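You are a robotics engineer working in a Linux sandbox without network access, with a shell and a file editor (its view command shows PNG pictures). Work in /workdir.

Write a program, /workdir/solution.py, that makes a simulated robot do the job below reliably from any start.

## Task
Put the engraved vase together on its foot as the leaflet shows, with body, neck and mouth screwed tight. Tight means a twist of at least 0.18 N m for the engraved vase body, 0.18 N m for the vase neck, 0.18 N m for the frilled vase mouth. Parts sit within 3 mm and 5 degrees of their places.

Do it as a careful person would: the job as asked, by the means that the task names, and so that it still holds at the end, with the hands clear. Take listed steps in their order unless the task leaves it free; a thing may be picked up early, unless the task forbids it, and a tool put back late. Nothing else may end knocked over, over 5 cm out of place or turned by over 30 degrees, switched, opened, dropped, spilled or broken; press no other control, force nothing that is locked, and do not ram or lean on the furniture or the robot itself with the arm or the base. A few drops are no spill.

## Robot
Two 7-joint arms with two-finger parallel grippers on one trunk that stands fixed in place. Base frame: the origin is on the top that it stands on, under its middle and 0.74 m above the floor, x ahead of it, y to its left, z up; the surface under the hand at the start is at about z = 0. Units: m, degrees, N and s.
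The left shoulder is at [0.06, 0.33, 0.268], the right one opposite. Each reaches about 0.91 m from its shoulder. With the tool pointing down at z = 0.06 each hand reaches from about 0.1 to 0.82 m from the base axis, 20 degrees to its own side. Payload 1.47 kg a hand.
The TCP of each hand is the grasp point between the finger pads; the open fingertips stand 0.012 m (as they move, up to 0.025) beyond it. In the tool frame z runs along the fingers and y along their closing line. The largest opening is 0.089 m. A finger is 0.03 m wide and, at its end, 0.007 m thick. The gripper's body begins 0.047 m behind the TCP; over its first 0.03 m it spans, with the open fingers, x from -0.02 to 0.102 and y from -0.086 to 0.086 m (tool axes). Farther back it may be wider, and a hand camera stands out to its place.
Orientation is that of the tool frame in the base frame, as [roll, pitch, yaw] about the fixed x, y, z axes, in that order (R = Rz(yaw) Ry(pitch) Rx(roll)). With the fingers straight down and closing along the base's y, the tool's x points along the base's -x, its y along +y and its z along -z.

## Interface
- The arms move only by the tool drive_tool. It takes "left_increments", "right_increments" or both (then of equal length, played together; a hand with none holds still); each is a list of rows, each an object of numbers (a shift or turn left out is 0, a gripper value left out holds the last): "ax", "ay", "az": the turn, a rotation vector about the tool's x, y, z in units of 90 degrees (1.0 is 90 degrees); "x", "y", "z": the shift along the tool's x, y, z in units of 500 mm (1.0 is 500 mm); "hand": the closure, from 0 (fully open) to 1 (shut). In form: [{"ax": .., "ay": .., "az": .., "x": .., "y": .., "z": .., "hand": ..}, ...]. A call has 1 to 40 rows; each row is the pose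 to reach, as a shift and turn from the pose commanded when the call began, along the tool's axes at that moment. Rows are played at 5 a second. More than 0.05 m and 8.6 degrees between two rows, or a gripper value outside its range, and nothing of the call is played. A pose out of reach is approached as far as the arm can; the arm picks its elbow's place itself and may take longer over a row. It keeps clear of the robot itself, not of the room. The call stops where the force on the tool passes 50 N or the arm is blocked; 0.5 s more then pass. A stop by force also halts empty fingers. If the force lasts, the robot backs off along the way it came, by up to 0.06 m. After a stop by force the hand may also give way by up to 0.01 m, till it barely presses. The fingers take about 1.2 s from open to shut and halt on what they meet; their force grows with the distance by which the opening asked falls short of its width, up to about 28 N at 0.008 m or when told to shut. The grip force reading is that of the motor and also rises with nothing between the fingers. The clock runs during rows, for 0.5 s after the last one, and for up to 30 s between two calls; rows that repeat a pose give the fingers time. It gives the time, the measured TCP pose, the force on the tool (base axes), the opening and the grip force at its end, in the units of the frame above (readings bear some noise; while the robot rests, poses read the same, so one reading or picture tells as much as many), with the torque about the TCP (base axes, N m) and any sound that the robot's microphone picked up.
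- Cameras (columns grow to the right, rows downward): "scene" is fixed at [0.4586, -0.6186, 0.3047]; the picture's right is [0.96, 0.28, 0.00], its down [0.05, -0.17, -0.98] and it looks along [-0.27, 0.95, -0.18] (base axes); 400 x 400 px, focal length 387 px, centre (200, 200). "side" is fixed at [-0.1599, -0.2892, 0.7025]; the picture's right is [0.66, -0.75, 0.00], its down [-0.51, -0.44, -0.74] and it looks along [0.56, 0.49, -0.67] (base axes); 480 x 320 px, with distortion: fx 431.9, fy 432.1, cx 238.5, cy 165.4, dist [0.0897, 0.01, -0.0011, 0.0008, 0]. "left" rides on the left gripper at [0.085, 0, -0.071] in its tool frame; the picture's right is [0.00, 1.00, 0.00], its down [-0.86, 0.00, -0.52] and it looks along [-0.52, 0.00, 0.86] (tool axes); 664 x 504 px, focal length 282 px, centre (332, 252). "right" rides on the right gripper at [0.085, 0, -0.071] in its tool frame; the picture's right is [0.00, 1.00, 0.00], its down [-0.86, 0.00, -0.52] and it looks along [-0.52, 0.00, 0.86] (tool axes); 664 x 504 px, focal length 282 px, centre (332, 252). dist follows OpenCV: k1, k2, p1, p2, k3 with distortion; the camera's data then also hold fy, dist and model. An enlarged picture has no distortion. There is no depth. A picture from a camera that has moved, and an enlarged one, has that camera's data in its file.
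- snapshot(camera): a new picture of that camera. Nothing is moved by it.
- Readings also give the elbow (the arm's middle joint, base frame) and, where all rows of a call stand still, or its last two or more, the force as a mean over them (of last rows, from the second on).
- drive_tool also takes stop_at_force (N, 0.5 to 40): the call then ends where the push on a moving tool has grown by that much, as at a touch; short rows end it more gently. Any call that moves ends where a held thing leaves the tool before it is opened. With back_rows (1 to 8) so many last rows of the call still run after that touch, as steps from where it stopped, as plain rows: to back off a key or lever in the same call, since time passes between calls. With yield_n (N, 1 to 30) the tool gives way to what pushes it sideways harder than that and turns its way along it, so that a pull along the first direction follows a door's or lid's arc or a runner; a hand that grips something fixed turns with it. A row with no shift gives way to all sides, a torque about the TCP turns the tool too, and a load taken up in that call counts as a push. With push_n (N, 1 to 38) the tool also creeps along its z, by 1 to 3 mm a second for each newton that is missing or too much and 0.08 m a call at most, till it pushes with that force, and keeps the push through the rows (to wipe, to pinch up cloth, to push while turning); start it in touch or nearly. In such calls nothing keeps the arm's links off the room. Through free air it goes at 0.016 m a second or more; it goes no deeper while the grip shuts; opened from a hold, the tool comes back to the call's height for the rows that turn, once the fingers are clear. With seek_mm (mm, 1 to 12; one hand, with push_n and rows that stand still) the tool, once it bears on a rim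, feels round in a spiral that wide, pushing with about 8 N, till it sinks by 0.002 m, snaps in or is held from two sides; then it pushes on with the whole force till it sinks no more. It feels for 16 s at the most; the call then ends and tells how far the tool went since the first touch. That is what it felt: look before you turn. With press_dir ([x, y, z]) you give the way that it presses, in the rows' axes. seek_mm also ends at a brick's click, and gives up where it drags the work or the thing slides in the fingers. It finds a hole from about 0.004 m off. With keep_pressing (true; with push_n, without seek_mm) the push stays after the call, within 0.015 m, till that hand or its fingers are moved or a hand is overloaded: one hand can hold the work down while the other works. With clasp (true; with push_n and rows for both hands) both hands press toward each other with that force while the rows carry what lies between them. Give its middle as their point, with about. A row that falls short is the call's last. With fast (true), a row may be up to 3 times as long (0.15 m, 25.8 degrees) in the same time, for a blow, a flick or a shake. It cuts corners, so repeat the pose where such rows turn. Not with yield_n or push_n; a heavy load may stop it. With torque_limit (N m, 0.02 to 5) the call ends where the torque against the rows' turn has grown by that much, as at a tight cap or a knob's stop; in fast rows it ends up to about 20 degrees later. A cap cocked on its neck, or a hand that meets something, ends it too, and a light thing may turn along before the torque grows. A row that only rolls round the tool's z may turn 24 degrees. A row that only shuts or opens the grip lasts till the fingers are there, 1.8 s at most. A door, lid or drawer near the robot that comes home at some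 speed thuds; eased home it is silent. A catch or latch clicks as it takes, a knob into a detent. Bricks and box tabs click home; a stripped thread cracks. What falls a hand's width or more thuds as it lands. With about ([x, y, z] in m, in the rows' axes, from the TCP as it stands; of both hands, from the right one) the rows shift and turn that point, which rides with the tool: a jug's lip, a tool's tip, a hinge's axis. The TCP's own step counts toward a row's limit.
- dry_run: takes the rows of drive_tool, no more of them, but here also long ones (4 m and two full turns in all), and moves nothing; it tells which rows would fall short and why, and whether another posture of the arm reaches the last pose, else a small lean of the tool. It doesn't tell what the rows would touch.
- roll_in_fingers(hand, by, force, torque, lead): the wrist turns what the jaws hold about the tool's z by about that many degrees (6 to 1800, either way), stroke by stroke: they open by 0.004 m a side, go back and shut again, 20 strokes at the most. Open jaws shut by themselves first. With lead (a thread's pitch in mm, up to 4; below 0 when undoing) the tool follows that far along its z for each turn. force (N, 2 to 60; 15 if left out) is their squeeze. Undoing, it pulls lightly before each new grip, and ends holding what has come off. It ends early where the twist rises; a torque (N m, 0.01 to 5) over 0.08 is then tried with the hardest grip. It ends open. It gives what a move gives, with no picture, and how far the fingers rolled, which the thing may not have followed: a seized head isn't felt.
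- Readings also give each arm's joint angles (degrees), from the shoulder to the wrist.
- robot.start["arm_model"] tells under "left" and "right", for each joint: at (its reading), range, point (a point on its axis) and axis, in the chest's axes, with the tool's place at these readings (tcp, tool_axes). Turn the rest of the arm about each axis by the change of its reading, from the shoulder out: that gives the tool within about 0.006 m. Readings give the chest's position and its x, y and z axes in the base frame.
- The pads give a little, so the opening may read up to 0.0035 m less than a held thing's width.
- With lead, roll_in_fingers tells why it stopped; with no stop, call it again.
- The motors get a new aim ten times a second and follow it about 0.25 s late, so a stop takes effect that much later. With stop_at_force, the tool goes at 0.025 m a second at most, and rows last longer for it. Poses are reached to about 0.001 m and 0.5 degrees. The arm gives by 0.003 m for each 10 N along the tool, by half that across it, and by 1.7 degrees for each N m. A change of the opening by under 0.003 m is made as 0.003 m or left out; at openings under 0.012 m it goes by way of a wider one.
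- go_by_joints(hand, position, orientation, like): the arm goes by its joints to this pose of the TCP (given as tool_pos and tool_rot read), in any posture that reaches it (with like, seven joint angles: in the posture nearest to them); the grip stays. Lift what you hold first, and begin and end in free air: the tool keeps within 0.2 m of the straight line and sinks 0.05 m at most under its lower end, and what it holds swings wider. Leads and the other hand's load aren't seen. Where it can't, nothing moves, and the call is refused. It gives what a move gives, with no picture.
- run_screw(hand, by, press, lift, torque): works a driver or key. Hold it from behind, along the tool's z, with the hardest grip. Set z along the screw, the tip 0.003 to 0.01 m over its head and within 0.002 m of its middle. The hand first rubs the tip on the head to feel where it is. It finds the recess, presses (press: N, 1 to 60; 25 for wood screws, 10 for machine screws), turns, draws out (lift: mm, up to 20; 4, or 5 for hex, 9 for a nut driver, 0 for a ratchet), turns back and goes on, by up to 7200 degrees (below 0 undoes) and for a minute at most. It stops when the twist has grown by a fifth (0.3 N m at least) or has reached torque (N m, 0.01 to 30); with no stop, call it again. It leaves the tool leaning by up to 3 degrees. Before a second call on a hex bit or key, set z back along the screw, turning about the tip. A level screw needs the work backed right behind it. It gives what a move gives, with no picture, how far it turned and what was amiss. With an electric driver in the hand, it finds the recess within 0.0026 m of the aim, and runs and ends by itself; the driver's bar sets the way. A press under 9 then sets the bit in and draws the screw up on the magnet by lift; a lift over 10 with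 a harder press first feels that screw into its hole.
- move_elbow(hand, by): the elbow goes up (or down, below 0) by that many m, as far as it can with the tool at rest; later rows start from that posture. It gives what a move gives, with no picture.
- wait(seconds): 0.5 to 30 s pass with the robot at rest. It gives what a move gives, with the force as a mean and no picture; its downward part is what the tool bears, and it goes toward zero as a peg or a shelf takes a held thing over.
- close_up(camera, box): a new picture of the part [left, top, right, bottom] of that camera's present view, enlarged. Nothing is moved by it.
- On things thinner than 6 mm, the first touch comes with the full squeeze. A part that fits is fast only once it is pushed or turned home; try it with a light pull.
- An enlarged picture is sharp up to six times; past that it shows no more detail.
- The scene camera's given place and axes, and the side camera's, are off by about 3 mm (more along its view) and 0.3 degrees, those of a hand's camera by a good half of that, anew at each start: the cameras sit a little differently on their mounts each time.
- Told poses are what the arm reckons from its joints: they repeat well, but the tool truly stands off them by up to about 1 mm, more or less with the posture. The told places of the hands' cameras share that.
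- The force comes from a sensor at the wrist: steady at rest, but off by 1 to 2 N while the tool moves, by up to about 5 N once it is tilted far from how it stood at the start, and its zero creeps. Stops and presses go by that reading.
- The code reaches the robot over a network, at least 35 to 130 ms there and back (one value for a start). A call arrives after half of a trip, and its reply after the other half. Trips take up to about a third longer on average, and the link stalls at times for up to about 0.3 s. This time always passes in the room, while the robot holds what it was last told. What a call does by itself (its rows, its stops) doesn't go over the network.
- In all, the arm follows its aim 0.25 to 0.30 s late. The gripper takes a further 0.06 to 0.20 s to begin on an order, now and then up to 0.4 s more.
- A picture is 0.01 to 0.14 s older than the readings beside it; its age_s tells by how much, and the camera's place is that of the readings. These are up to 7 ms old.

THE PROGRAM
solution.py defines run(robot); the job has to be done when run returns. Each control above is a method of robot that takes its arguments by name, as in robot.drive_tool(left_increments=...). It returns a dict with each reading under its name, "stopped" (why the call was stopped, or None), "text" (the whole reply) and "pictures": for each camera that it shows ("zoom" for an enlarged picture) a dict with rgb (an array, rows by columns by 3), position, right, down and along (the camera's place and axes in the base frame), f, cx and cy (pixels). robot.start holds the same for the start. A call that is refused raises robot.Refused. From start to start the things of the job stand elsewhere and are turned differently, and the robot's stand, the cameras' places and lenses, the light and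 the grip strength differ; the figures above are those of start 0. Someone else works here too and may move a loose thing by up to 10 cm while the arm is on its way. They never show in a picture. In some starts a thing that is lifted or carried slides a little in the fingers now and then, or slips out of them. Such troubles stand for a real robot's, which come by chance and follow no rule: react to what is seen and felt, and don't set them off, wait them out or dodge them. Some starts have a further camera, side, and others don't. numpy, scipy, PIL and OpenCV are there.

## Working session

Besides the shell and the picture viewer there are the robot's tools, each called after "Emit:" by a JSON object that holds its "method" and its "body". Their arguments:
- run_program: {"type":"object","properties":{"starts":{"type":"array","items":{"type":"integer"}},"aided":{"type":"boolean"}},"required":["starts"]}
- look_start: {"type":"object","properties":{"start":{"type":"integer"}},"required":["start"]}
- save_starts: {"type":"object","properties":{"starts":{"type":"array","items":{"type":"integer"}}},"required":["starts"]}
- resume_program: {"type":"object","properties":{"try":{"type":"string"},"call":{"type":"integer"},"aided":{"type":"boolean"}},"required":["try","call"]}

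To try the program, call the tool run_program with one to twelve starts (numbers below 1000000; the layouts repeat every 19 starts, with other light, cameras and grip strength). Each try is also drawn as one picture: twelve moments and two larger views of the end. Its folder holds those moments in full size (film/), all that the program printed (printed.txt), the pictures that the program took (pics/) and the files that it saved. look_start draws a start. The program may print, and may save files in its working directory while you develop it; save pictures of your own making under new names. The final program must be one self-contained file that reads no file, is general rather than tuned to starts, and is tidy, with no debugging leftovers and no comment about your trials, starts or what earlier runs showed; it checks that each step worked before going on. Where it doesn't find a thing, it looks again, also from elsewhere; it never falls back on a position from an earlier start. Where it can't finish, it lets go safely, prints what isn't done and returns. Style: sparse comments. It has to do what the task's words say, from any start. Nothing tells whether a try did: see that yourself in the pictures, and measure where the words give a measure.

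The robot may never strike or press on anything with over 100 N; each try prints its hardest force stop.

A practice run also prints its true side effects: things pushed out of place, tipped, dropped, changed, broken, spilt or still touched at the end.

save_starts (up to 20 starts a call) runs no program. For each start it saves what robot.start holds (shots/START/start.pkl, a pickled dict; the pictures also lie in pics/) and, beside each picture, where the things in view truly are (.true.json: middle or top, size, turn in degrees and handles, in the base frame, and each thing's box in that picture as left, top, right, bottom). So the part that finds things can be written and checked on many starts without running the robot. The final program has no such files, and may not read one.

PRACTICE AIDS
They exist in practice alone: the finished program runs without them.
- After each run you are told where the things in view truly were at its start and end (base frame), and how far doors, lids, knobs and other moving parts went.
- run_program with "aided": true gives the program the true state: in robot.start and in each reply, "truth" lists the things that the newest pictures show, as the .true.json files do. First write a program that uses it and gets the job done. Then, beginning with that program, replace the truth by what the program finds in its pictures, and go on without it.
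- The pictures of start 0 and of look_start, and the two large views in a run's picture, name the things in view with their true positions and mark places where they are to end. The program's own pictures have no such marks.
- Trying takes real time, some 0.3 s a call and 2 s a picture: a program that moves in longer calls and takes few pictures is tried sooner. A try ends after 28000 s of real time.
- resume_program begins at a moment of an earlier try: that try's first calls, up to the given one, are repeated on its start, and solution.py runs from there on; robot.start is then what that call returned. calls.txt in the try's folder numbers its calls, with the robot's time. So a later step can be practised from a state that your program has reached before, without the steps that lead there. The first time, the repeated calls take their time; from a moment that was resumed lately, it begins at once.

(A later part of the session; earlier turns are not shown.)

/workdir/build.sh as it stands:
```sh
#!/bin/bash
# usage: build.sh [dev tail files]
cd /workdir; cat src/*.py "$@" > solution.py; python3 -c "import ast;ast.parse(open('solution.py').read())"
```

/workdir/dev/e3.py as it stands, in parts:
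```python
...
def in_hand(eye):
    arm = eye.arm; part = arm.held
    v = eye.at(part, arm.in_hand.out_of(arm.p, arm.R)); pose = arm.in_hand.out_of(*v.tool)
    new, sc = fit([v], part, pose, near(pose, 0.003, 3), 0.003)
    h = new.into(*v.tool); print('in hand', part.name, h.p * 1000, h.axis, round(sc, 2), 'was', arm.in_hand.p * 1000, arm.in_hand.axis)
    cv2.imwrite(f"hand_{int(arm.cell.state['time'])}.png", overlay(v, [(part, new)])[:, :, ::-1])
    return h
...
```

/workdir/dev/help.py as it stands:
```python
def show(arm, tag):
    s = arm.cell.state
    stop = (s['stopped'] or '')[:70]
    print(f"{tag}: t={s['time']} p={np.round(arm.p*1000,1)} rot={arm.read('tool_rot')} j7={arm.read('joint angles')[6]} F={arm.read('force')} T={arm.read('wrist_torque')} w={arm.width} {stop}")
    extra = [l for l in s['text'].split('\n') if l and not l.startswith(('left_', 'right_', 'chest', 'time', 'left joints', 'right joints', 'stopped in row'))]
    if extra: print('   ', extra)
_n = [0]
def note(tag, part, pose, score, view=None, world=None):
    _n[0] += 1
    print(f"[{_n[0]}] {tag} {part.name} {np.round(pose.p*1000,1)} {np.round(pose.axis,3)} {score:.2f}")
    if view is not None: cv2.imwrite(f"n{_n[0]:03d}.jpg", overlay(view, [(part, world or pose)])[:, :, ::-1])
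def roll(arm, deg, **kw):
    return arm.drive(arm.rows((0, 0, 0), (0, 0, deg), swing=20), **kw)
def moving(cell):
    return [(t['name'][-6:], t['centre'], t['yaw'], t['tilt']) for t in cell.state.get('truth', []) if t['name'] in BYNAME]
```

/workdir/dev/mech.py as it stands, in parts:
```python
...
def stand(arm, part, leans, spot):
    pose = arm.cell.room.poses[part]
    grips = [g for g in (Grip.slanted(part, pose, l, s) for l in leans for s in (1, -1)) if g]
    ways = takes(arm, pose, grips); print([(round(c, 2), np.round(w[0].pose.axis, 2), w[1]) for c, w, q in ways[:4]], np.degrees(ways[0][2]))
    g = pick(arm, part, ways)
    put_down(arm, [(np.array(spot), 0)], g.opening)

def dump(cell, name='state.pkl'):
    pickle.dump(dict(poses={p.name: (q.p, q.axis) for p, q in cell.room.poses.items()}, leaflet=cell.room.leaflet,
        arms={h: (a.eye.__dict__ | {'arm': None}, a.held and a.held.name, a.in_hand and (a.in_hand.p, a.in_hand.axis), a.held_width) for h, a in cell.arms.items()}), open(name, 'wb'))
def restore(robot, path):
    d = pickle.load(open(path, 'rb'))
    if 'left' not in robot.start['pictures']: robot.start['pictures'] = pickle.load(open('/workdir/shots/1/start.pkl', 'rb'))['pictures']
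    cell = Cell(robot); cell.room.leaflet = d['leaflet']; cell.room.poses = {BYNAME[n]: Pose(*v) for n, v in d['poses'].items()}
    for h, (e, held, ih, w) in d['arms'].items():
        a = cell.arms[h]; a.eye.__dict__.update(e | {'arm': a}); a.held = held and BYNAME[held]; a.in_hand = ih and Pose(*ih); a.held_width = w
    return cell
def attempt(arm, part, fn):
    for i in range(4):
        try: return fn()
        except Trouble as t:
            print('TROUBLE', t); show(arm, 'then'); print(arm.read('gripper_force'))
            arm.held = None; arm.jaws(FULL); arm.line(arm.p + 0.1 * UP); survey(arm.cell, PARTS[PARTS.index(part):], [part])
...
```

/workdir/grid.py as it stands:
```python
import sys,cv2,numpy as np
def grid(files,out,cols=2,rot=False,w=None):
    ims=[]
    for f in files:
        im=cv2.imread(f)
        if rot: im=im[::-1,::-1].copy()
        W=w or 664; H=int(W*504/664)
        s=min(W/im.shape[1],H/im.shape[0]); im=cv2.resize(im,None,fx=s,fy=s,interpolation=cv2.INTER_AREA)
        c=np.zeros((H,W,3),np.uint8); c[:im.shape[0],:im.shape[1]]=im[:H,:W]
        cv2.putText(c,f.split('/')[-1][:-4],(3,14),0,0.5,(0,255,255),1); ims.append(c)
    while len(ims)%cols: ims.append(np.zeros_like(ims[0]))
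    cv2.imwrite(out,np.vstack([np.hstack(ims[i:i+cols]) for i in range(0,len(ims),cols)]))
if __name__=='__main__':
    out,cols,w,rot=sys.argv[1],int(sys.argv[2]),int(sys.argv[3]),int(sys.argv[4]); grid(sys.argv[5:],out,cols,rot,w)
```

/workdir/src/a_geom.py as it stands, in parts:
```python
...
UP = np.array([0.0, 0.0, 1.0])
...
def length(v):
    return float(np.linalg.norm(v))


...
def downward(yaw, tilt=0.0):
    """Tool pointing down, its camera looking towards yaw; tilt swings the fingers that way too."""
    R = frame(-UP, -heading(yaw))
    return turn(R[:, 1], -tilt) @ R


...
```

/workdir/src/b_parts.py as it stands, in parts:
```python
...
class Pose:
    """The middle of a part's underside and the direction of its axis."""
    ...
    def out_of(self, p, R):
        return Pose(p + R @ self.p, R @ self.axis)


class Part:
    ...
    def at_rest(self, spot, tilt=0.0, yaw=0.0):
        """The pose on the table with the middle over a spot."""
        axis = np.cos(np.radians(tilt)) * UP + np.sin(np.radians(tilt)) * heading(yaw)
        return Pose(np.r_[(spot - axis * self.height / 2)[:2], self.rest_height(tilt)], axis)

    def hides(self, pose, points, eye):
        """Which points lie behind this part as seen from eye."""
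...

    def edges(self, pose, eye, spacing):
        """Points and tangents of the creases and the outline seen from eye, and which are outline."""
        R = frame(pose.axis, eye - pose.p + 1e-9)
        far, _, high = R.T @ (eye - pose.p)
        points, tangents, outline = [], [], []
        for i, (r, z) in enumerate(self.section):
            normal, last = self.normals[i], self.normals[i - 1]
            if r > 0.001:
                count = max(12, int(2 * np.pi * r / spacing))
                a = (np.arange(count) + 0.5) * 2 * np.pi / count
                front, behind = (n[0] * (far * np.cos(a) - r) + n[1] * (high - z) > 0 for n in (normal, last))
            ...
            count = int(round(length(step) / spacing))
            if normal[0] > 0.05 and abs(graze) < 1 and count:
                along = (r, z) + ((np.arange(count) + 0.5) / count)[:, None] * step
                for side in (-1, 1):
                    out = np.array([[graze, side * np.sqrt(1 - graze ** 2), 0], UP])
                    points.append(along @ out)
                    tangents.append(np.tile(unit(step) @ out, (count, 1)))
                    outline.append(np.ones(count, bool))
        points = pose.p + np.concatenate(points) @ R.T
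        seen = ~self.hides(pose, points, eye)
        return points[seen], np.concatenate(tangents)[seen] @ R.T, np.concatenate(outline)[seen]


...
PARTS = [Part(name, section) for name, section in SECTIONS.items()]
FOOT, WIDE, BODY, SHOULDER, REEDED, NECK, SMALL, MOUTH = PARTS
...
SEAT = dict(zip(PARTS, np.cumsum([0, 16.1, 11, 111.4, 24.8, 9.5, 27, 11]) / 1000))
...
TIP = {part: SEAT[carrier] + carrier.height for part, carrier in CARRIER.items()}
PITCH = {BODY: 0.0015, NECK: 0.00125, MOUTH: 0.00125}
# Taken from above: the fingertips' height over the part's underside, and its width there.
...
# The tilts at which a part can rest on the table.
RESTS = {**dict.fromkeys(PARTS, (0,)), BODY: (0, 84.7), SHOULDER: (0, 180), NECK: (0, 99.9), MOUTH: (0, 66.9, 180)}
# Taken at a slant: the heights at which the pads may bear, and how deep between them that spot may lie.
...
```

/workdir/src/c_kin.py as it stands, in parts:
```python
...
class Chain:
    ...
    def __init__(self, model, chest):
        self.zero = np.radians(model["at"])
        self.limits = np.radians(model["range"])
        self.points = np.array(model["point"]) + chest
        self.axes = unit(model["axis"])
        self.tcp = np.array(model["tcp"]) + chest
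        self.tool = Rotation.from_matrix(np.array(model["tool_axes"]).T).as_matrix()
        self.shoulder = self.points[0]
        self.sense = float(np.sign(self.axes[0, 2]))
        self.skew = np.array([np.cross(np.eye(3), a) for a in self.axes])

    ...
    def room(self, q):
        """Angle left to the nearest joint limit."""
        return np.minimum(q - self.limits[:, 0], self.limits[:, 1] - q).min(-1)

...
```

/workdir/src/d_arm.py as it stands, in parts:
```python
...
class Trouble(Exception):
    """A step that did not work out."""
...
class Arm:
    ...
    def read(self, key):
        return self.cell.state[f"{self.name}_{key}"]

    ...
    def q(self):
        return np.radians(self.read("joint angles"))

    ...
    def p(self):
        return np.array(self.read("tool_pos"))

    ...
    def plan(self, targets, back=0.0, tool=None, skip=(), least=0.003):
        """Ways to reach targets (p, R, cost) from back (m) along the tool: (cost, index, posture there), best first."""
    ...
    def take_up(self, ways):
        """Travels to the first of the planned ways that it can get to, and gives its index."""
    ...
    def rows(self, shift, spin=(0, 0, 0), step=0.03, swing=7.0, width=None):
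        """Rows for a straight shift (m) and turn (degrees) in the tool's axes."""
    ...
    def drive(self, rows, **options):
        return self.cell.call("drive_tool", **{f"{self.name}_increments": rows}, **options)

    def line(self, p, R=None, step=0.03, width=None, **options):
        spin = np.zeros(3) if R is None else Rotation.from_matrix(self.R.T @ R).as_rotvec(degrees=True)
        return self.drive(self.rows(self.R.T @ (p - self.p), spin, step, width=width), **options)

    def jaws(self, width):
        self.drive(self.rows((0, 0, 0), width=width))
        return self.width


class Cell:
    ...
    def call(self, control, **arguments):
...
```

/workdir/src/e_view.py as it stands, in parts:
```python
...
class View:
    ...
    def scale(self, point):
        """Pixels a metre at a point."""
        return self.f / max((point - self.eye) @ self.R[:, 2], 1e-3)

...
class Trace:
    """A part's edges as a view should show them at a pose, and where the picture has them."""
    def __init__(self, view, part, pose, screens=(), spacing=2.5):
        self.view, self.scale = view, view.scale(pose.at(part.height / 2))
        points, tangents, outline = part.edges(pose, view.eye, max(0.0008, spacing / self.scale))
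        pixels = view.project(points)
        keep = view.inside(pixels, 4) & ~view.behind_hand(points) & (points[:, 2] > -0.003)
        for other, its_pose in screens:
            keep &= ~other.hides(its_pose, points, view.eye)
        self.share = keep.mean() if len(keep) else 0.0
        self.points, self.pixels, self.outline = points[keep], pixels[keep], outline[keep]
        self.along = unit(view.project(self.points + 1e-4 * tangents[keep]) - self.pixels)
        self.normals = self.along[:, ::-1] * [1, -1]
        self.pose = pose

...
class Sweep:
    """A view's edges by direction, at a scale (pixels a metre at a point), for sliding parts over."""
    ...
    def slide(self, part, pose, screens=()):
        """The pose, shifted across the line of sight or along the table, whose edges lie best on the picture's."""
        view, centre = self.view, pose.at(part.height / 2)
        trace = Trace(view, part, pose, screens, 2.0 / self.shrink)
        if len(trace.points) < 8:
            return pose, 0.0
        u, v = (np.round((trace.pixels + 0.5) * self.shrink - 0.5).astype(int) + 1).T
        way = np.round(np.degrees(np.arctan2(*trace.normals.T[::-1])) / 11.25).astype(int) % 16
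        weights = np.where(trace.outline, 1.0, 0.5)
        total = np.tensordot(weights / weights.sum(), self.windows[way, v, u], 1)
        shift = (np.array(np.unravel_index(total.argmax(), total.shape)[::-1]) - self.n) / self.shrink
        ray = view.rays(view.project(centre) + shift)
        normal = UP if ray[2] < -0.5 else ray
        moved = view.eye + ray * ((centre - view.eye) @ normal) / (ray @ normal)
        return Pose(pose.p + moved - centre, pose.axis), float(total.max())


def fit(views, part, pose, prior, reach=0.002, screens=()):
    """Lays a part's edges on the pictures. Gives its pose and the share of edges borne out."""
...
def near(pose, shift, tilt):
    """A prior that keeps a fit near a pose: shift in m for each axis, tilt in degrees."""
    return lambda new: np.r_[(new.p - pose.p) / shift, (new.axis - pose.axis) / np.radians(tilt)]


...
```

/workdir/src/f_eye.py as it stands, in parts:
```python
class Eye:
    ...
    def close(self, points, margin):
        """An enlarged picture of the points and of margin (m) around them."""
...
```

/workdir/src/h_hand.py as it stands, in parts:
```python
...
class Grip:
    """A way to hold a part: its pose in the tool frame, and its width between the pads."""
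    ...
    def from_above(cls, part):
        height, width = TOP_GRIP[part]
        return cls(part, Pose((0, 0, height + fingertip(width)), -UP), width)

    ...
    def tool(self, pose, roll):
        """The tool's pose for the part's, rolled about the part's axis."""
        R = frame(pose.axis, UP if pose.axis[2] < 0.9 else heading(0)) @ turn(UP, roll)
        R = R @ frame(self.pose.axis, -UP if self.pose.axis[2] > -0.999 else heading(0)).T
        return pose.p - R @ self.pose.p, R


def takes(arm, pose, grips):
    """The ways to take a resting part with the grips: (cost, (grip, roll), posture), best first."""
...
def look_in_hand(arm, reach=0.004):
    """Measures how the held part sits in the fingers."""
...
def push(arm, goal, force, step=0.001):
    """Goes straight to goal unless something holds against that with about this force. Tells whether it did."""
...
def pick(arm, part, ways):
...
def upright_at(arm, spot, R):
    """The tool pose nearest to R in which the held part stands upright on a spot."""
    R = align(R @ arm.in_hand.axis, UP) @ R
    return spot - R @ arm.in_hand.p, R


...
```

```bash
cd /workdir && grep -v "^\[" runs/013_start1/printed.txt | head -22 | cut -c1-200; tail -8 runs/013_start1/calls.txt
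```

```text
calib left [ 0.7015 -0.4497 -1.9058] [-0.0543  0.1932  0.1054] [ 0.1843 -2.0386  0.042  -0.0927 -2.1481 -0.1091] 0.5455702122807919 [0.9, 0.89, 0.9, 0.81, 0.81, 0.79]
at: t=66.5 p=[370.4 -67.3  25. ] rot=[179.9, 0.1, -0.2] j7=52.0 F=[0.0, -0.1, 0.2] T=[0.01, 0.0, 0.01] w=0.0679 
shut 27.5: t=68.2 p=[370.4 -67.1  24.8] rot=[179.8, 0.1, -0.2] j7=52.0 F=[0.0, 0.2, 0.2] T=[-0.01, 0.01, 0.01] w=0.0456 
up: t=70.3 p=[369.9 -66.8  85.5] rot=[179.9, 0.1, -0.2] j7=52.0 F=[-0.2, -0.1, -1.5] T=[0.0, -0.03, 0.0] w=0.0456 
near: t=78.1 p=[387.  120.   66.1] rot=[179.9, 0.1, -89.7] j7=-57.3 F=[-0.2, 0.0, -1.1] T=[-0.01, -0.02, 0.01] w=0.0456 
True 40.78517939879118
seated: t=85.9 p=[387.3 119.2  40.7] rot=[180.0, 0.0, -89.7] j7=-58.3 F=[-0.5, -1.2, 2.6] T=[-0.02, -0.08, -0.01] w=0.0456 
at: t=99.6 p=[219.  100.7  32.3] rot=[-179.8, 24.5, -17.0] j7=18.0 F=[-0.1, 0.1, 0.1] T=[-0.04, -0.04, 0.01] w=0.0679 
shut 28.1: t=101.1 p=[218.8 100.2  32.2] rot=[-179.8, 24.5, -17.1] j7=18.0 F=[-0.1, -0.1, 0.0] T=[-0.03, -0.02, 0.0] w=0.0488 
up: t=103.3 p=[235.5  96.1  89.2] rot=[-179.8, 24.4, -17.0] j7=19.7 F=[0.0, 0.0, -2.0] T=[-0.03, -0.02, 0.01] w=0.0488 
set [0.2669 0.022  0.0648]: t=112.8 p=[267.1  21.6  64.3] rot=[179.8, -60.2, 62.9] j7=149.1 F=[-0.1, -0.1, 0.4] T=[-0.1, -0.01, 0.01] w=0.0488 stopped in row 13 (left hand): the force on the tool chan
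at: t=126.9 p=[270.8  28.5 118.2] rot=[-179.9, 0.2, 0.1] j7=54.5 F=[0.0, 0.2, 0.1] T=[-0.04, -0.01, 0.0] w=0.0792 
shut 27.5: t=128.4 p=[270.8  28.5 118.5] rot=[-179.9, -0.3, 0.1] j7=55.1 F=[-0.2, 0.6, 0.5] T=[-0.02, -0.03, 0.02] w=0.0569 
up: t=130.5 p=[270.2  28.5 178.3] rot=[-179.9, -0.3, 0.1] j7=54.8 F=[-0.1, 0.0, -2.3] T=[-0.02, -0.02, 0.0] w=0.0569 
near: t=141.2 p=[389.2 119.3 160.7] rot=[179.8, 0.2, 105.3] j7=135.5 F=[-0.2, 0.2, -2.0] T=[-0.05, -0.04, 0.01] w=0.0569 
False 157.5209583597596
on stud: t=146.4 p=[387.7 119.7 149.7] rot=[179.8, 0.2, 105.3] j7=135.7 F=[-1.1, 0.8, -0.2] T=[-0.04, -0.04, 0.01] w=0.0569 
turn: t=147.9 p=[389.5 119.8 149.4] rot=[179.6, 0.1, 35.3] j7=66.1 F=[1.4, 0.6, 2.3] T=[0.0, -0.09, 0.0] w=0.0569 
turn: t=149.6 p=[388.6 118.5 149.5] rot=[179.7, -0.2, -34.9] j7=-3.2 F=[0.5, -1.3, 3.0] T=[0.0, -0.05, 0.03] w=0.0569 
turn: t=151.1 p=[388.2 119.2 149.2] rot=[-180.0, -0.3, -104.9] j7=-72.4 F=[-0.7, -1.5, 3.6] T=[-0.02, 0.07, 0.04] w=0.0569 
turn: t=152.6 p=[388.1 119.5 149. ] rot=[-179.8, -0.1, -174.8] j7=-141.5 F=[-1.4, -1.6, 1.0] T=[-0.11, 0.02, 0.0] w=0.0569 
94 141.2 s drive_tool
95 145.3 s drive_tool
96 146.4 s drive_tool
97 147.9 s drive_tool
98 149.6 s drive_tool
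99 151.1 s drive_tool
100 152.6 s drive_tool
101 152.7 s snapshot
```

```bash
cd /workdir && cat > dev/e6.py <<'EOF'
def tr(cell, n=3):
    cell.call('snapshot', camera='scene'); print('   ', [(m[0], m[1][2], m[2], m[3]) for m in moving(cell) if length(np.array(m[1][:2]) - cell.room.poses[FOOT].p[:2]) < 0.02])
def run(robot):
    cell = restore(robot, '/workdir/runs/013_start1/state.pkl'); arm = cell.arms['left']; arm.held = None
    for by in (360, 360, 360):
        r = cell.call('roll_in_fingers', hand='left', by=by, lead=1.5, torque=0.3); show(arm, 'rolled'); tr(cell)
    print(list(r))
EOF
./build.sh dev/util.py dev/help.py dev/mech.py dev/e6.py
```

```text
(no output)
```

Emit:
{"method": "resume_program", "body": {"try": "runs/013_start1", "call": 100, "aided": true}}

```text
start 1: the program ran to its end; ended at 239 s after 6 calls; force stops 0; side effects: none; picture: runs/014_start1/film.png
truly, at the start (base frame, m): vase foot middle [0.387, 0.12, 0.019], turned 14.0 degrees; wide bead ring middle [0.37, -0.066, 0.006], turned -151.0 degrees; vase shoulder middle [0.478, -0.108, 0.013], turned -35.0 degrees; reeded bead ring middle [0.378, 0.271, 0.005], turned -56.0 degrees; small bead ring middle [0.346, -0.161, 0.006], turned 25.0 degrees; engraved vase body middle [0.233, 0.097, 0.025], turned 88.0 degrees; vase neck middle [0.201, -0.187, 0.013], turned 106.0 degrees; frilled vase mouth middle [0.475, 0.205, 0.02], turned -3.0 degrees; leaflet middle [0.668, 0.04, 0.133], turned -94.0 degrees
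truly, at the end (base frame, m): vase foot middle [0.385, 0.12, 0.019], turned 97.0 degrees; wide bead ring middle [0.385, 0.12, 0.022], turned -157.0 degrees; vase shoulder middle [0.478, -0.108, 0.013], turned -35.0 degrees; reeded bead ring middle [0.378, 0.271, 0.005], turned -56.0 degrees; small bead ring middle [0.346, -0.161, 0.006], turned 25.0 degrees; engraved vase body middle [0.385, 0.12, 0.105], turned 52.0 degrees; vase neck middle [0.201, -0.187, 0.013], turned 106.0 degrees; frilled vase mouth middle [0.475, 0.205, 0.02], turned -3.0 degrees; leaflet middle [0.668, 0.04, 0.133], turned -94.0 degrees
rolled: t=180.8 p=[388.6 119.8 148. ] rot=[-180.0, -0.2, -175.0] j7=-142.3 F=[-0.1, 0.2, 0.0] T=[-0.05, -0.02, 0.01] w=0.0712 
    ['fingers rolled: 360.0', 'strokes: 3']
    [('e foot', 0.019, -29.0, 0), ('d ring', 0.022, 78.0, 0), ('e body', 0.107, 51.0, 0)]
rolled: t=209.8 p=[387.2 120.2 147. ] rot=[179.7, -0.6, -175.2] j7=-142.9 F=[-0.1, 0.3, 0.0] T=[-0.07, -0.04, 0.0] w=0.0712 
    ['fingers rolled: 360.0', 'strokes: 3']
    [('e foot', 0.019, -66.0, 0), ('d ring', 0.022, 41.0, 0), ('e body', 0.106, 51.0, 0)]
rolled: t=239.1 p=[386.2 120.1 147. ] rot=[179.9, -0.6, -175.2] j7=-143.2 F=[-0.2, 0.2, 0.1] T=[-0.03, -0.04, 0.01] w=0.0712 
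    ['fingers rolled: 360.0', 'strokes: 3']
    [('e foot', 0.019, 97.0, 0), ('d ring', 0.022, -157.0, 0), ('e body', 0.105, 52.0, 0)]
['stopped', 'text', 'time', 'left_tool_pos', 'left_tool_rot', 'left_force', 'left_mean force', 'left_wrist_torque', 'left_grip_width', 'left_gripper_force', 'left_joint angles', 'left_elbow', 'right_tool_pos', 'right_tool_rot', 'right_force', 'right_mean force', 'right_wrist_torque', 'right_grip_width', 'right_gripper_force', 'right_joint angles', 'right_elbow', 'chest position', 'chest axes', 'fingers rolled', 'strokes', 'truth', 'pictures']
```

```bash
cd /workdir && python3 - <<'EOF'
s=open('/workdir/dev/e6.py').read()
open('/workdir/dev/mech.py','a').write(s[:s.index('def run(robot)')])
EOF
cat > dev/e6.py <<'EOF'
def run(robot):
    cell = restore(robot, '/workdir/runs/013_start1/state.pkl'); arm = cell.arms['left']; arm.held = None
    roll(arm, -200); arm.jaws(0); show(arm, 'shut'); tr(cell)
    for f in (10, 20, 30):
        arm.drive([{}] * 8, push_n=f); show(arm, 'push')
        for i in range(2):
            arm.drive(arm.rows((0, 0, 0), (0, 0, 20), swing=3), push_n=f); show(arm, 'turn'); tr(cell)
EOF
./build.sh dev/util.py dev/help.py dev/mech.py dev/e6.py; tail -3 runs/014_start1/calls.txt
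```

```text
104 209.9 s snapshot
105 239.1 s roll_in_fingers
106 239.2 s snapshot
```

Emit:
{"method": "resume_program", "body": {"try": "runs/014_start1", "call": 106, "aided": true}}

```text
start 1: the program ran to its end; ended at 265 s after 18 calls; force stops 0; side effects: sv body is still touched; picture: runs/015_start1/film.png
truly, at the start (base frame, m): vase foot middle [0.387, 0.12, 0.019], turned 14.0 degrees; wide bead ring middle [0.37, -0.066, 0.006], turned -151.0 degrees; vase shoulder middle [0.478, -0.108, 0.013], turned -35.0 degrees; reeded bead ring middle [0.378, 0.271, 0.005], turned -56.0 degrees; small bead ring middle [0.346, -0.161, 0.006], turned 25.0 degrees; engraved vase body middle [0.233, 0.097, 0.025], turned 88.0 degrees; vase neck middle [0.201, -0.187, 0.013], turned 106.0 degrees; frilled vase mouth middle [0.475, 0.205, 0.02], turned -3.0 degrees; leaflet middle [0.668, 0.04, 0.133], turned -94.0 degrees
truly, at the end (base frame, m): vase foot middle [0.392, 0.118, 0.019], turned -13.0 degrees; wide bead ring middle [0.392, 0.118, 0.021], turned 93.0 degrees; vase shoulder middle [0.478, -0.108, 0.013], turned -35.0 degrees; reeded bead ring middle [0.378, 0.271, 0.005], turned -56.0 degrees; small bead ring middle [0.346, -0.161, 0.006], turned 25.0 degrees; engraved vase body middle [0.392, 0.118, 0.105], turned -65.0 degrees; vase neck middle [0.201, -0.187, 0.013], turned 106.0 degrees; frilled vase mouth middle [0.475, 0.205, 0.02], turned -3.0 degrees; leaflet middle [0.668, 0.04, 0.133], turned -94.0 degrees
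shut: t=244.2 p=[386.4 120.8 146.2] rot=[-179.6, 0.5, 24.8] j7=54.3 F=[-0.5, 0.8, 0.4] T=[-0.06, -0.04, 0.01] w=0.0571 
    [('e foot', 0.019, 97.0, 0), ('d ring', 0.022, -157.0, 0), ('e body', 0.105, 52.0, 0)]
push: t=246.6 p=[387.3 119.9 146.3] rot=[-179.7, 0.3, 24.8] j7=54.5 F=[-2.6, 2.7, 9.9] T=[0.0, 0.0, 0.01] w=0.0571 
turn: t=248.7 p=[388.  119.2 145.4] rot=[-179.9, 0.4, 5.2] j7=35.0 F=[-2.1, 1.4, 11.0] T=[-0.09, -0.04, 0.1] w=0.0571 
    [('e foot', 0.019, 81.0, 0), ('d ring', 0.021, -173.0, 0), ('e body', 0.105, 33.0, 0)]
turn: t=251.1 p=[388.4 119.3 144.6] rot=[179.8, 0.2, -14.9] j7=15.1 F=[0.8, -1.1, 8.2] T=[-0.03, -0.07, 0.09] w=0.0571 
    [('e foot', 0.019, 62.0, 0), ('d ring', 0.021, 168.0, 0), ('e body', 0.105, 14.0, 0)]
push: t=253.5 p=[389.2 118.5 136.9] rot=[179.7, 0.0, -15.1] j7=15.0 F=[-1.7, 1.6, 19.1] T=[-0.05, 0.03, -0.02] w=0.0569 
turn: t=255.6 p=[389.9 117.1 136.9] rot=[179.7, -0.2, -34.7] j7=-4.2 F=[-0.3, -1.9, 19.0] T=[-0.03, 0.16, 0.29] w=0.0569 
    [('e foot', 0.019, 44.0, 0), ('d ring', 0.021, 151.0, 0), ('e body', 0.105, -6.0, 0)]
turn: t=257.9 p=[389.8 117.  136.9] rot=[179.7, -0.2, -54.4] j7=-23.8 F=[-0.2, -0.5, 19.7] T=[-0.04, 0.2, 0.29] w=0.0569 
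    [('e foot', 0.019, 25.0, 0), ('d ring', 0.021, 131.0, 0), ('e body', 0.105, -25.0, 0)]
push: t=260.3 p=[390.2 116.9 136.8] rot=[179.7, -0.2, -55.0] j7=-24.4 F=[-4.6, 1.1, 30.2] T=[0.03, 0.31, 0.14] w=0.0569 
turn: t=262.4 p=[391.7 116.1 136.7] rot=[179.8, -0.3, -74.5] j7=-43.8 F=[-3.3, -1.3, 30.7] T=[0.08, 0.4, 0.41] w=0.0569 
    [('e foot', 0.019, 6.0, 0), ('d ring', 0.021, 113.0, 0), ('e body', 0.105, -45.0, 0)]
turn: t=264.8 p=[391.8 116.  136.7] rot=[179.8, -0.4, -94.5] j7=-63.6 F=[-2.9, -1.1, 30.4] T=[0.09, 0.4, 0.46] w=0.0569 
    [('e foot', 0.019, -13.0, 0), ('d ring', 0.021, 93.0, 0), ('e body', 0.105, -65.0, 0)]
```

```bash
cd /workdir
python3 - <<'EOF'
s=open('/workdir/src/b_parts.py').read()
s=s.replace('''    def edges(self, pose, eye, spacing):
        """Points and tangents of the creases and the outline seen from eye, and which are outline."""
''','''    def edges(self, pose, eye, spacing):
        """Points and tangents of the creases and the outline that face eye, and which are outline."""
''').replace('''        points = pose.p + np.concatenate(points) @ R.T
        seen = ~self.hides(pose, points, eye)
        return points[seen], np.concatenate(tangents)[seen] @ R.T, np.concatenate(outline)[seen]
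''','''        return pose.p + np.concatenate(points) @ R.T, np.concatenate(tangents) @ R.T, np.concatenate(outline)


class Stack(Part):
    """The vase as far as it is built."""

    def __init__(self, parts):
        self.name, self.parts = "vase", parts
        self.section = np.concatenate([part.section + (0, SEAT[part]) for part in parts])
        self.radius, self.height = self.section.max(0)
        self.field = np.full((int(self.height / self.CELL) + 2 * self.BELOW + 1, 320), 0.05)
        for part in parts:
            rows = self.field[int(SEAT[part] / self.CELL):][:len(part.field)]
            np.minimum(rows, part.field, out=rows)

    def edges(self, pose, eye, spacing):
        each = [part.edges(Pose(pose.at(SEAT[part]), pose.axis), eye, spacing) for part in self.parts]
        return tuple(np.concatenate(arrays) for arrays in zip(*each))
''')
s=s.replace("RESTS = {**dict.fromkeys(PARTS, (0,)),","RESTS = {**dict.fromkeys([*PARTS, *BUILT.values()], (0,)),")
s=s.replace("PITCH = {","BUILT = {part: Stack(PARTS[:i + 1]) if i else FOOT for i, part in enumerate(PARTS)}\nPITCH = {")
open('/workdir/src/b_parts.py','w').write(s)
s=open('/workdir/src/e_view.py').read()
s=s.replace('''        for other, its_pose in screens:
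            keep &= ~other.hides(its_pose, points, view.eye)
        self.share = keep.mean() if len(keep) else 0.0
''','''        open_to_eye = ~part.hides(pose, points, view.eye)
        keep &= open_to_eye
        for other, its_pose in screens:
            keep[keep] = ~other.hides(its_pose, points[keep], view.eye)
        self.share = keep.sum() / max(open_to_eye.sum(), 1)
        if keep.any():
            self.scale = view.scale(points[keep].mean(0))
''')
s=s.replace('''        view, centre = self.view, pose.at(part.height / 2)
        trace = Trace(view, part, pose, screens, 2.0 / self.shrink)
        if len(trace.points) < 8:
            return pose, 0.0
''','''        trace = Trace(self.view, part, pose, screens, 2.0 / self.shrink)
        if len(trace.points) < 8:
            return pose, 0.0
        view, centre = self.view, trace.points.mean(0)
''')
open('/workdir/src/e_view.py','w').write(s)
s=open('/workdir/src/d_arm.py').read()
s=s.replace('''    def jaws(self''','''    def spin_left(self, way):
        """Degrees that the wrist can still roll about the tool's z, forwards (way 1) or backwards (-1)."""
        return 150 - way * self.chain.roll_sense * np.degrees(self.q[6])

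    def roll(self, degrees, swing=20.0, **options):
        return self.drive(self.rows((0, 0, 0), (0, 0, degrees), swing=swing), **options)

    def jaws(self''')
open('/workdir/src/d_arm.py','w').write(s)
s=open('/workdir/src/c_kin.py').read()
s=s.replace('''        self.skew =''','''        self.roll_sense = float(np.sign(self.axes[6] @ self.tool[:, 2]))
        self.skew =''')
open('/workdir/src/c_kin.py','w').write(s)
EOF
cat > src/i_build.py <<'EOF'


# ---------------------------------------------------------------- putting together

def find_vase(arm, vase):
    """Measures from above where the vase stands."""
    room = arm.cell.room
    pose = room.poses[vase]
    rims = vase.rims(pose)
    view = arm.eye.close(rims[rims[:, 2] > vase.height - 0.06], 0.01)
    screens = [(arm.held, arm.in_hand.out_of(*view.tool))] if arm.held else []
    guess = Sweep(view, pose.at(vase.height - 0.02), 1800, 0.012).slide(vase, pose, screens)[0]
    pose, score = fit([view], vase, guess, near(guess, np.array([0.005, 0.005, 0.0007]), 0.15), 0.0015, screens)
    note("vase", vase, pose, score, view)
    if score < 0.3:
        raise Trouble("the vase is not where it was")
    room.poses[vase] = vase.at_rest(pose.at(vase.height))
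    return room.poses[vase]


def bring_over(arm, vase):
    """Brings the held part upright to just over the stud."""
    part, room = arm.held, arm.cell.room
    ways = arm.plan([(*upright_at(arm, room.poses[vase].at(TIP[part] + 0.055), downward(yaw)), 0) for yaw in range(0, 360, 30)])
    arm.take_up(ways)
    if part in PITCH:
        arm.roll(-arm.spin_left(-1))
    look_in_hand(arm)
    p, R = upright_at(arm, find_vase(arm, vase).at(TIP[part] + 0.003), arm.R)
    arm.line(p, R)
    arm.line(p, R)
    show(arm, "over")


def underside(arm):
    return arm.in_hand.out_of(arm.p, arm.R).p[2]


def let_go(arm, vase, grip):
    room, part = arm.cell.room, arm.held
    room.poses[BUILT[part]], arm.held = room.poses.pop(vase), None
    arm.jaws(grip.opening)
    arm.line(arm.p + (BUILT[part].height + 0.045 - arm.p[2]) * UP)
EOF
cat > dev/e6.py <<'EOF'
def slip2(arm, part):
    vase = BUILT[PARTS[PARTS.index(part) - 1]]
    g = pick(arm, part, takes(arm, arm.cell.room.poses[part], [Grip.from_above(part)]))
    bring_over(arm, vase)
    print(push(arm, arm.p - (underside(arm) - SEAT[part] + 0.003) * UP, 4), 'rel seat', (underside(arm) - SEAT[part]) * 1000); show(arm, 'seated')
    let_go(arm, vase, g)
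def fetch2(arm, part):
    room = arm.cell.room; vase = BUILT[PARTS[PARTS.index(part) - 1]]
    if room.poses[part].axis[2] < 0.9: stand(arm, part, (50, 55, 60), (0.27, 0.03, 0))
    g = pick(arm, part, takes(arm, room.poses[part], [Grip.from_above(part)]))
    bring_over(arm, vase)
    print(push(arm, arm.p - (underside(arm) - SEAT[part]) * UP, 4, 0.0007), 'rel seat', (underside(arm) - SEAT[part]) * 1000); show(arm, 'on stud')
    return g
def tr(cell):
    cell.call('snapshot', camera='scene'); print('   ', [(m[0], m[1][2], m[2], m[3]) for m in moving(cell) if length(np.array(m[1][:2]) - cell.arms['left'].p[:2]) < 0.02])
def run(robot):
    cell = restore(robot, '/workdir/runs/013_start1/state.pkl'); arm = cell.arms['left']; arm.held = None; room = cell.room
    del room.poses[FOOT], room.poses[WIDE]; room.poses[BUILT[BODY]] = Pose((0.392, 0.118, 0))
    arm.jaws(0.08); arm.line(arm.p + 0.1 * UP)
    attempt(arm, SHOULDER, lambda: slip2(arm, SHOULDER))
    attempt(arm, REEDED, lambda: slip2(arm, REEDED))
    g = attempt(arm, NECK, lambda: fetch2(arm, NECK))
    dump(cell); tr(cell)
    about = [*arm.in_hand.p[:2], 0]; arm.held = None
    for i in range(7):
        r = arm.roll(arm.spin_left(1), push_n=6, torque_limit=0.12, about=about); show(arm, 'turn'); tr(cell)
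        if r['stopped']: break
        arm.jaws(g.width + 0.012); arm.roll(-arm.spin_left(-1), about=about); arm.jaws(0)
EOF
./build.sh dev/util.py dev/help.py dev/mech.py dev/e6.py; tail -1 runs/015_start1/calls.txt
```

```text
124 264.9 s snapshot
```

Emit:
{"method": "resume_program", "body": {"try": "runs/015_start1", "call": 124, "aided": true}}

```text
start 1: the program ran to its end; ended at 482 s after 145 calls; force stops 0; side effects: sv neck is still touched; picture: runs/016_start1/film.png
truly, at the start (base frame, m): vase foot middle [0.387, 0.12, 0.019], turned 14.0 degrees; wide bead ring middle [0.37, -0.066, 0.006], turned -151.0 degrees; vase shoulder middle [0.478, -0.108, 0.013], turned -35.0 degrees; reeded bead ring middle [0.378, 0.271, 0.005], turned -56.0 degrees; small bead ring middle [0.346, -0.161, 0.006], turned 25.0 degrees; engraved vase body middle [0.233, 0.097, 0.025], turned 88.0 degrees; vase neck middle [0.201, -0.187, 0.013], turned 106.0 degrees; frilled vase mouth middle [0.475, 0.205, 0.02], turned -3.0 degrees; leaflet middle [0.668, 0.04, 0.133], turned -94.0 degrees
truly, at the end (base frame, m): vase foot middle [0.392, 0.118, 0.019], turned -50.0 degrees; wide bead ring middle [0.392, 0.118, 0.022], turned 56.0 degrees; vase shoulder middle [0.392, 0.118, 0.15], turned 0.0 degrees; reeded bead ring middle [0.392, 0.117, 0.167], turned -141.0 degrees; small bead ring middle [0.346, -0.161, 0.006], turned 25.0 degrees; engraved vase body middle [0.392, 0.118, 0.105], turned -102.0 degrees; vase neck middle [0.392, 0.118, 0.196], turned 64.0 degrees; frilled vase mouth middle [0.475, 0.205, 0.02], turned -3.0 degrees; leaflet middle [0.668, 0.04, 0.133], turned -94.0 degrees
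264 stopped in row 5 (left hand): the force on the tool changed by as much
[16] look vase neck [269.2  28.5   0.1] [-0.001 -0.     1.   ] 0.82
at: t=419.5 p=[269.3  28.6  38.5] rot=[179.9, 0.1, -59.9] j7=-4.6 F=[0.0, 0.0, -0.1] T=[-0.01, -0.02, 0.01] w=0.0484 
shut 27.4: t=421.2 p=[269.3  28.6  38.5] rot=[179.9, 0.1, -59.9] j7=-4.6 F=[0.1, 0.1, 0.1] T=[-0.01, -0.04, 0.01] w=0.0268 
up: t=423.2 p=[269.4  28.8  98.8] rot=[179.9, 0.1, -59.9] j7=-5.2 F=[0.1, 0.1, -0.7] T=[-0.03, -0.02, -0.01] w=0.0268 
[17] in hand vase neck [-0.4 -0.9 38.4] [ 0.001  0.003 -1.   ] 0.91
[18] in hand vase neck [-0.4 -0.9 39.2] [-0.     0.003 -1.   ] 0.89
[19] vase vase [391.5 117.9  -0.2] [-0.002  0.001  1.   ] 0.54
over: t=431.8 p=[392.3 118.8 225.5] rot=[-180.0, 0.0, 117.8] j7=145.4 F=[0.0, 0.0, -0.7] T=[-0.01, -0.03, 0.0] w=0.0268 
False rel seat 2.4047675628263985
on stud: t=444.2 p=[392.1 119.2 214.4] rot=[-179.9, 0.0, 117.8] j7=145.4 F=[-1.4, -0.3, 0.4] T=[-0.04, -0.03, -0.01] w=0.0268 stopped in row 4 (left hand): the force on the tool changed by as much
    [('e foot', 0.019, -13.0, 0), ('d ring', 0.022, 93.0, 0), ('oulder', 0.15, 37.0, 0), ('d ring', 0.167, -104.0, 0), ('e body', 0.105, -65.0, 0), ('e neck', 0.199, 101.0, 0)]
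turn: t=448.5 p=[393.3 119.4 213. ] rot=[-179.9, 0.6, -177.3] j7=-142.9 F=[1.1, 0.6, 4.2] T=[0.13, -0.04, 0.03] w=0.0268 
    [('e foot', 0.019, -20.0, 0), ('d ring', 0.022, 86.0, 0), ('oulder', 0.15, 30.0, 0), ('d ring', 0.167, -111.0, 0), ('e body', 0.105, -72.0, 0), ('e neck', 0.198, 167.0, 0)]
turn: t=459.6 p=[393.  119.3 209.4] rot=[-179.8, 0.2, -176.8] j7=-143.4 F=[1.9, -0.2, 4.8] T=[0.08, -0.07, 0.02] w=0.0268 
    [('e foot', 0.019, -21.0, 0), ('d ring', 0.022, 85.0, 0), ('oulder', 0.15, 29.0, 0), ('d ring', 0.167, -112.0, 0), ('e body', 0.105, -73.0, 0), ('e neck', 0.197, -124.0, 0)]
turn: t=470.6 p=[392.8 118.4 206. ] rot=[-179.8, 0.5, -176.4] j7=-143.2 F=[0.5, 0.0, 5.2] T=[0.06, -0.03, 0.03] w=0.0281 
    [('e foot', 0.019, -22.0, 0), ('d ring', 0.021, 85.0, 0), ('oulder', 0.149, 28.0, 0), ('d ring', 0.166, -113.0, 0), ('e body', 0.105, -74.0, 0), ('e neck', 0.196, -56.0, 0)]
turn: t=481.5 p=[391.2 116.8 204.6] rot=[-179.6, 0.0, -128.1] j7=-96.1 F=[-1.5, 0.6, 1.8] T=[0.02, 0.01, -0.04] w=0.0283 stopped in row 14 (left hand): the torque grew by the amount asked; th
    [('e foot', 0.019, -50.0, 0), ('d ring', 0.022, 56.0, 0), ('oulder', 0.15, 0.0, 0), ('d ring', 0.167, -141.0, 0), ('e body', 0.105, -102.0, 0), ('e neck', 0.196, 64.0, 0)]
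```

```bash
cd /workdir
head -42 runs/016_start1/printed.txt | cut -c1-210; tail -2 runs/016_start1/calls.txt; cd runs/016_start1; python3 ../../grid.py ../../v/a.png 4 480 0 n00[3489].jpg n01[02459].jpg film/09* film/11*
```

```text
[1] look vase shoulder [ 477.7 -108.9   -0.3] [0.001 0.001 1.   ] 0.66
[2] look vase shoulder [ 477.5 -108.8   -0.3] [0.    0.001 1.   ] 0.67
at: t=279.1 p=[ 476.9 -107.9   27.3] rot=[179.9, -0.1, -80.2] j7=-33.2 F=[-0.1, 0.0, 0.2] T=[-0.03, -0.04, 0.01] w=0.08 
shut 0.1: t=280.4 p=[ 476.8 -108.1   27.8] rot=[179.9, -0.1, -80.2] j7=-33.2 F=[-0.1, 0.2, 0.2] T=[-0.04, -0.03, 0.0] w=0.0456 
TROUBLE the fingers missed the vase shoulder
then: t=283.2 p=[ 477.3 -108.6   96.9] rot=[-180.0, -0.3, -80.2] j7=-33.1 F=[0.1, 0.2, -0.1] T=[-0.03, -0.01, 0.0] w=0.0796 
0.0
[3] look vase shoulder [521.1 -23.8   0.1] [-0.003 -0.     1.   ] 0.64
at: t=302.6 p=[520.9 -23.9  27.5] rot=[-179.8, -0.1, -159.9] j7=-122.2 F=[0.0, 0.2, 0.2] T=[-0.05, -0.03, 0.0] w=0.0796 
shut 27.9: t=304.1 p=[521.  -23.8  27.8] rot=[-179.7, -0.1, -159.9] j7=-122.2 F=[0.1, 0.1, 0.6] T=[0.0, -0.04, 0.0] w=0.058 
up: t=306.1 p=[520.5 -23.8  87.4] rot=[-179.8, -0.1, -159.8] j7=-121.9 F=[0.0, 0.2, -0.6] T=[-0.04, -0.02, 0.0] w=0.058 
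[4] in hand vase shoulder [-0.1 -0.9 27.4] [-0.007  0.002 -1.   ] 0.75
[5] in hand vase shoulder [-0.1 -0.8 27.4] [-0.008 -0.002 -1.   ] 0.78
[6] vase vase [391.9 118.   -0.6] [-0.002 -0.     1.   ] 0.63
over: t=311.6 p=[390.7 118.  213.2] rot=[-179.8, 0.4, -90.1] j7=-57.1 F=[0.1, 0.1, -0.5] T=[-0.03, -0.01, 0.0] w=0.058 
False rel seat -1.1885671376723195
seated: t=320.2 p=[391.  117.9 164.7] rot=[-179.7, 0.4, -90.1] j7=-57.1 F=[1.1, 1.0, 1.4] T=[-0.08, -0.06, 0.01] w=0.058 
[7] look reeded bead ring [377.9 270.6  -0.1] [ 0.001 -0.001  1.   ] 0.87
[8] look reeded bead ring [378.1 270.6  -0.1] [ 0.001 -0.001  1.   ] 0.85
at: t=333.3 p=[378.4 270.3  25.4] rot=[179.7, 0.3, -39.8] j7=-29.4 F=[0.0, 0.2, 0.1] T=[-0.05, -0.03, 0.01] w=0.0619 
shut 28.2: t=334.8 p=[378.5 270.3  25.6] rot=[179.8, 0.3, -39.8] j7=-29.3 F=[0.1, 0.2, 0.5] T=[-0.02, -0.04, 0.01] w=0.0396 
TROUBLE the reeded bead ring slipped out of the fingers
then: t=336.9 p=[378.4 270.1  85.6] rot=[179.8, 0.2, -39.8] j7=-29.6 F=[-0.1, 0.2, 0.0] T=[-0.04, -0.04, 0.01] w=0.0281 stopped in row 2 (left hand): the held thing left the tool; the comman
0.0
[9] look reeded bead ring [376.9 269.4  -0.1] [0.001 0.    1.   ] 0.83
at: t=355.3 p=[376.1 269.6  25.5] rot=[180.0, 0.3, 19.8] j7=30.3 F=[-0.1, 0.3, 0.0] T=[-0.06, -0.03, 0.01] w=0.0619 
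shut 28.1: t=356.8 p=[376.2 269.6  25.6] rot=[-180.0, 0.3, 20.3] j7=30.9 F=[-0.2, 0.2, 0.2] T=[-0.03, -0.03, 0.0] w=0.0396 
up: t=358.8 p=[376.5 269.9  85.8] rot=[-180.0, 0.2, 20.4] j7=30.8 F=[0.0, 0.1, -1.1] T=[-0.03, -0.02, 0.01] w=0.0396 
[10] in hand reeded bead ring [ 1.  -0.8 26. ] [-0.  0. -1.] 0.82
[11] in hand reeded bead ring [ 1.1 -0.8 26. ] [-0.004 -0.001 -1.   ] 0.86
[12] vase vase [391.7 117.9  -1.4] [-0.003 -0.001  1.   ] 0.67
over: t=365.0 p=[389.8 117.8 212.1] rot=[-179.9, 0.1, -30.0] j7=2.4 F=[-0.1, 0.1, -0.7] T=[-0.03, -0.04, 0.01] w=0.0396 
True rel seat -1.6653641151543053
seated: t=372.4 p=[390.  117.7 187.6] rot=[-179.8, 0.0, -30.0] j7=2.6 F=[1.1, 1.6, 2.2] T=[0.05, -0.09, 0.0] w=0.0396 
[(np.float64(1.06), array([-0.77,  0.  , -0.64]), 0), (np.float64(1.14), array([-0.77,  0.  , -0.64]), 0), (np.float64(1.31), array([-0.82,  0.  , -0.57]), 0), (np.float64(1.34), array([-0.82,  0.  , -0.57]), 0
[13] look vase neck [ 207.6 -212.    17.5] [-0.285  0.943 -0.17 ] 0.69
at: t=387.1 p=[ 197.6 -180.3   29.8] rot=[179.9, -49.8, -73.2] j7=18.6 F=[-0.8, 0.3, 0.0] T=[-0.02, -0.12, 0.09] w=0.0475 
shut 28.6: t=389.0 p=[ 197.2 -180.5   30.5] rot=[179.9, -50.0, -73.2] j7=18.6 F=[-1.3, -0.1, 2.8] T=[-0.07, -0.12, 0.07] w=0.0264 
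up: t=391.1 p=[ 188.4 -150.8   75.9] rot=[179.9, -49.8, -73.2] j7=15.7 F=[-0.9, 0.2, -0.8] T=[-0.01, -0.13, 0.1] w=0.0264 
[14] in hand vase neck [11.5 -1.1 34.9] [-0.753  0.015 -0.658] 0.80
[15] in hand vase neck [11.4 -1.1 35. ] [-0.751  0.016 -0.66 ] 0.84
set [0.2751 0.0119 0.0317]: t=408.7 p=[275.2  11.9  31.5] rot=[178.4, 49.0, -73.5] j7=-7.7 F=[0.4, 0.1, 0.1] T=[-0.02, 0.0, 0.03] w=0.0264 stopped in row 5 (left hand): the force on the tool changed by as much
268 481.5 s drive_tool
269 481.6 s snapshot
```

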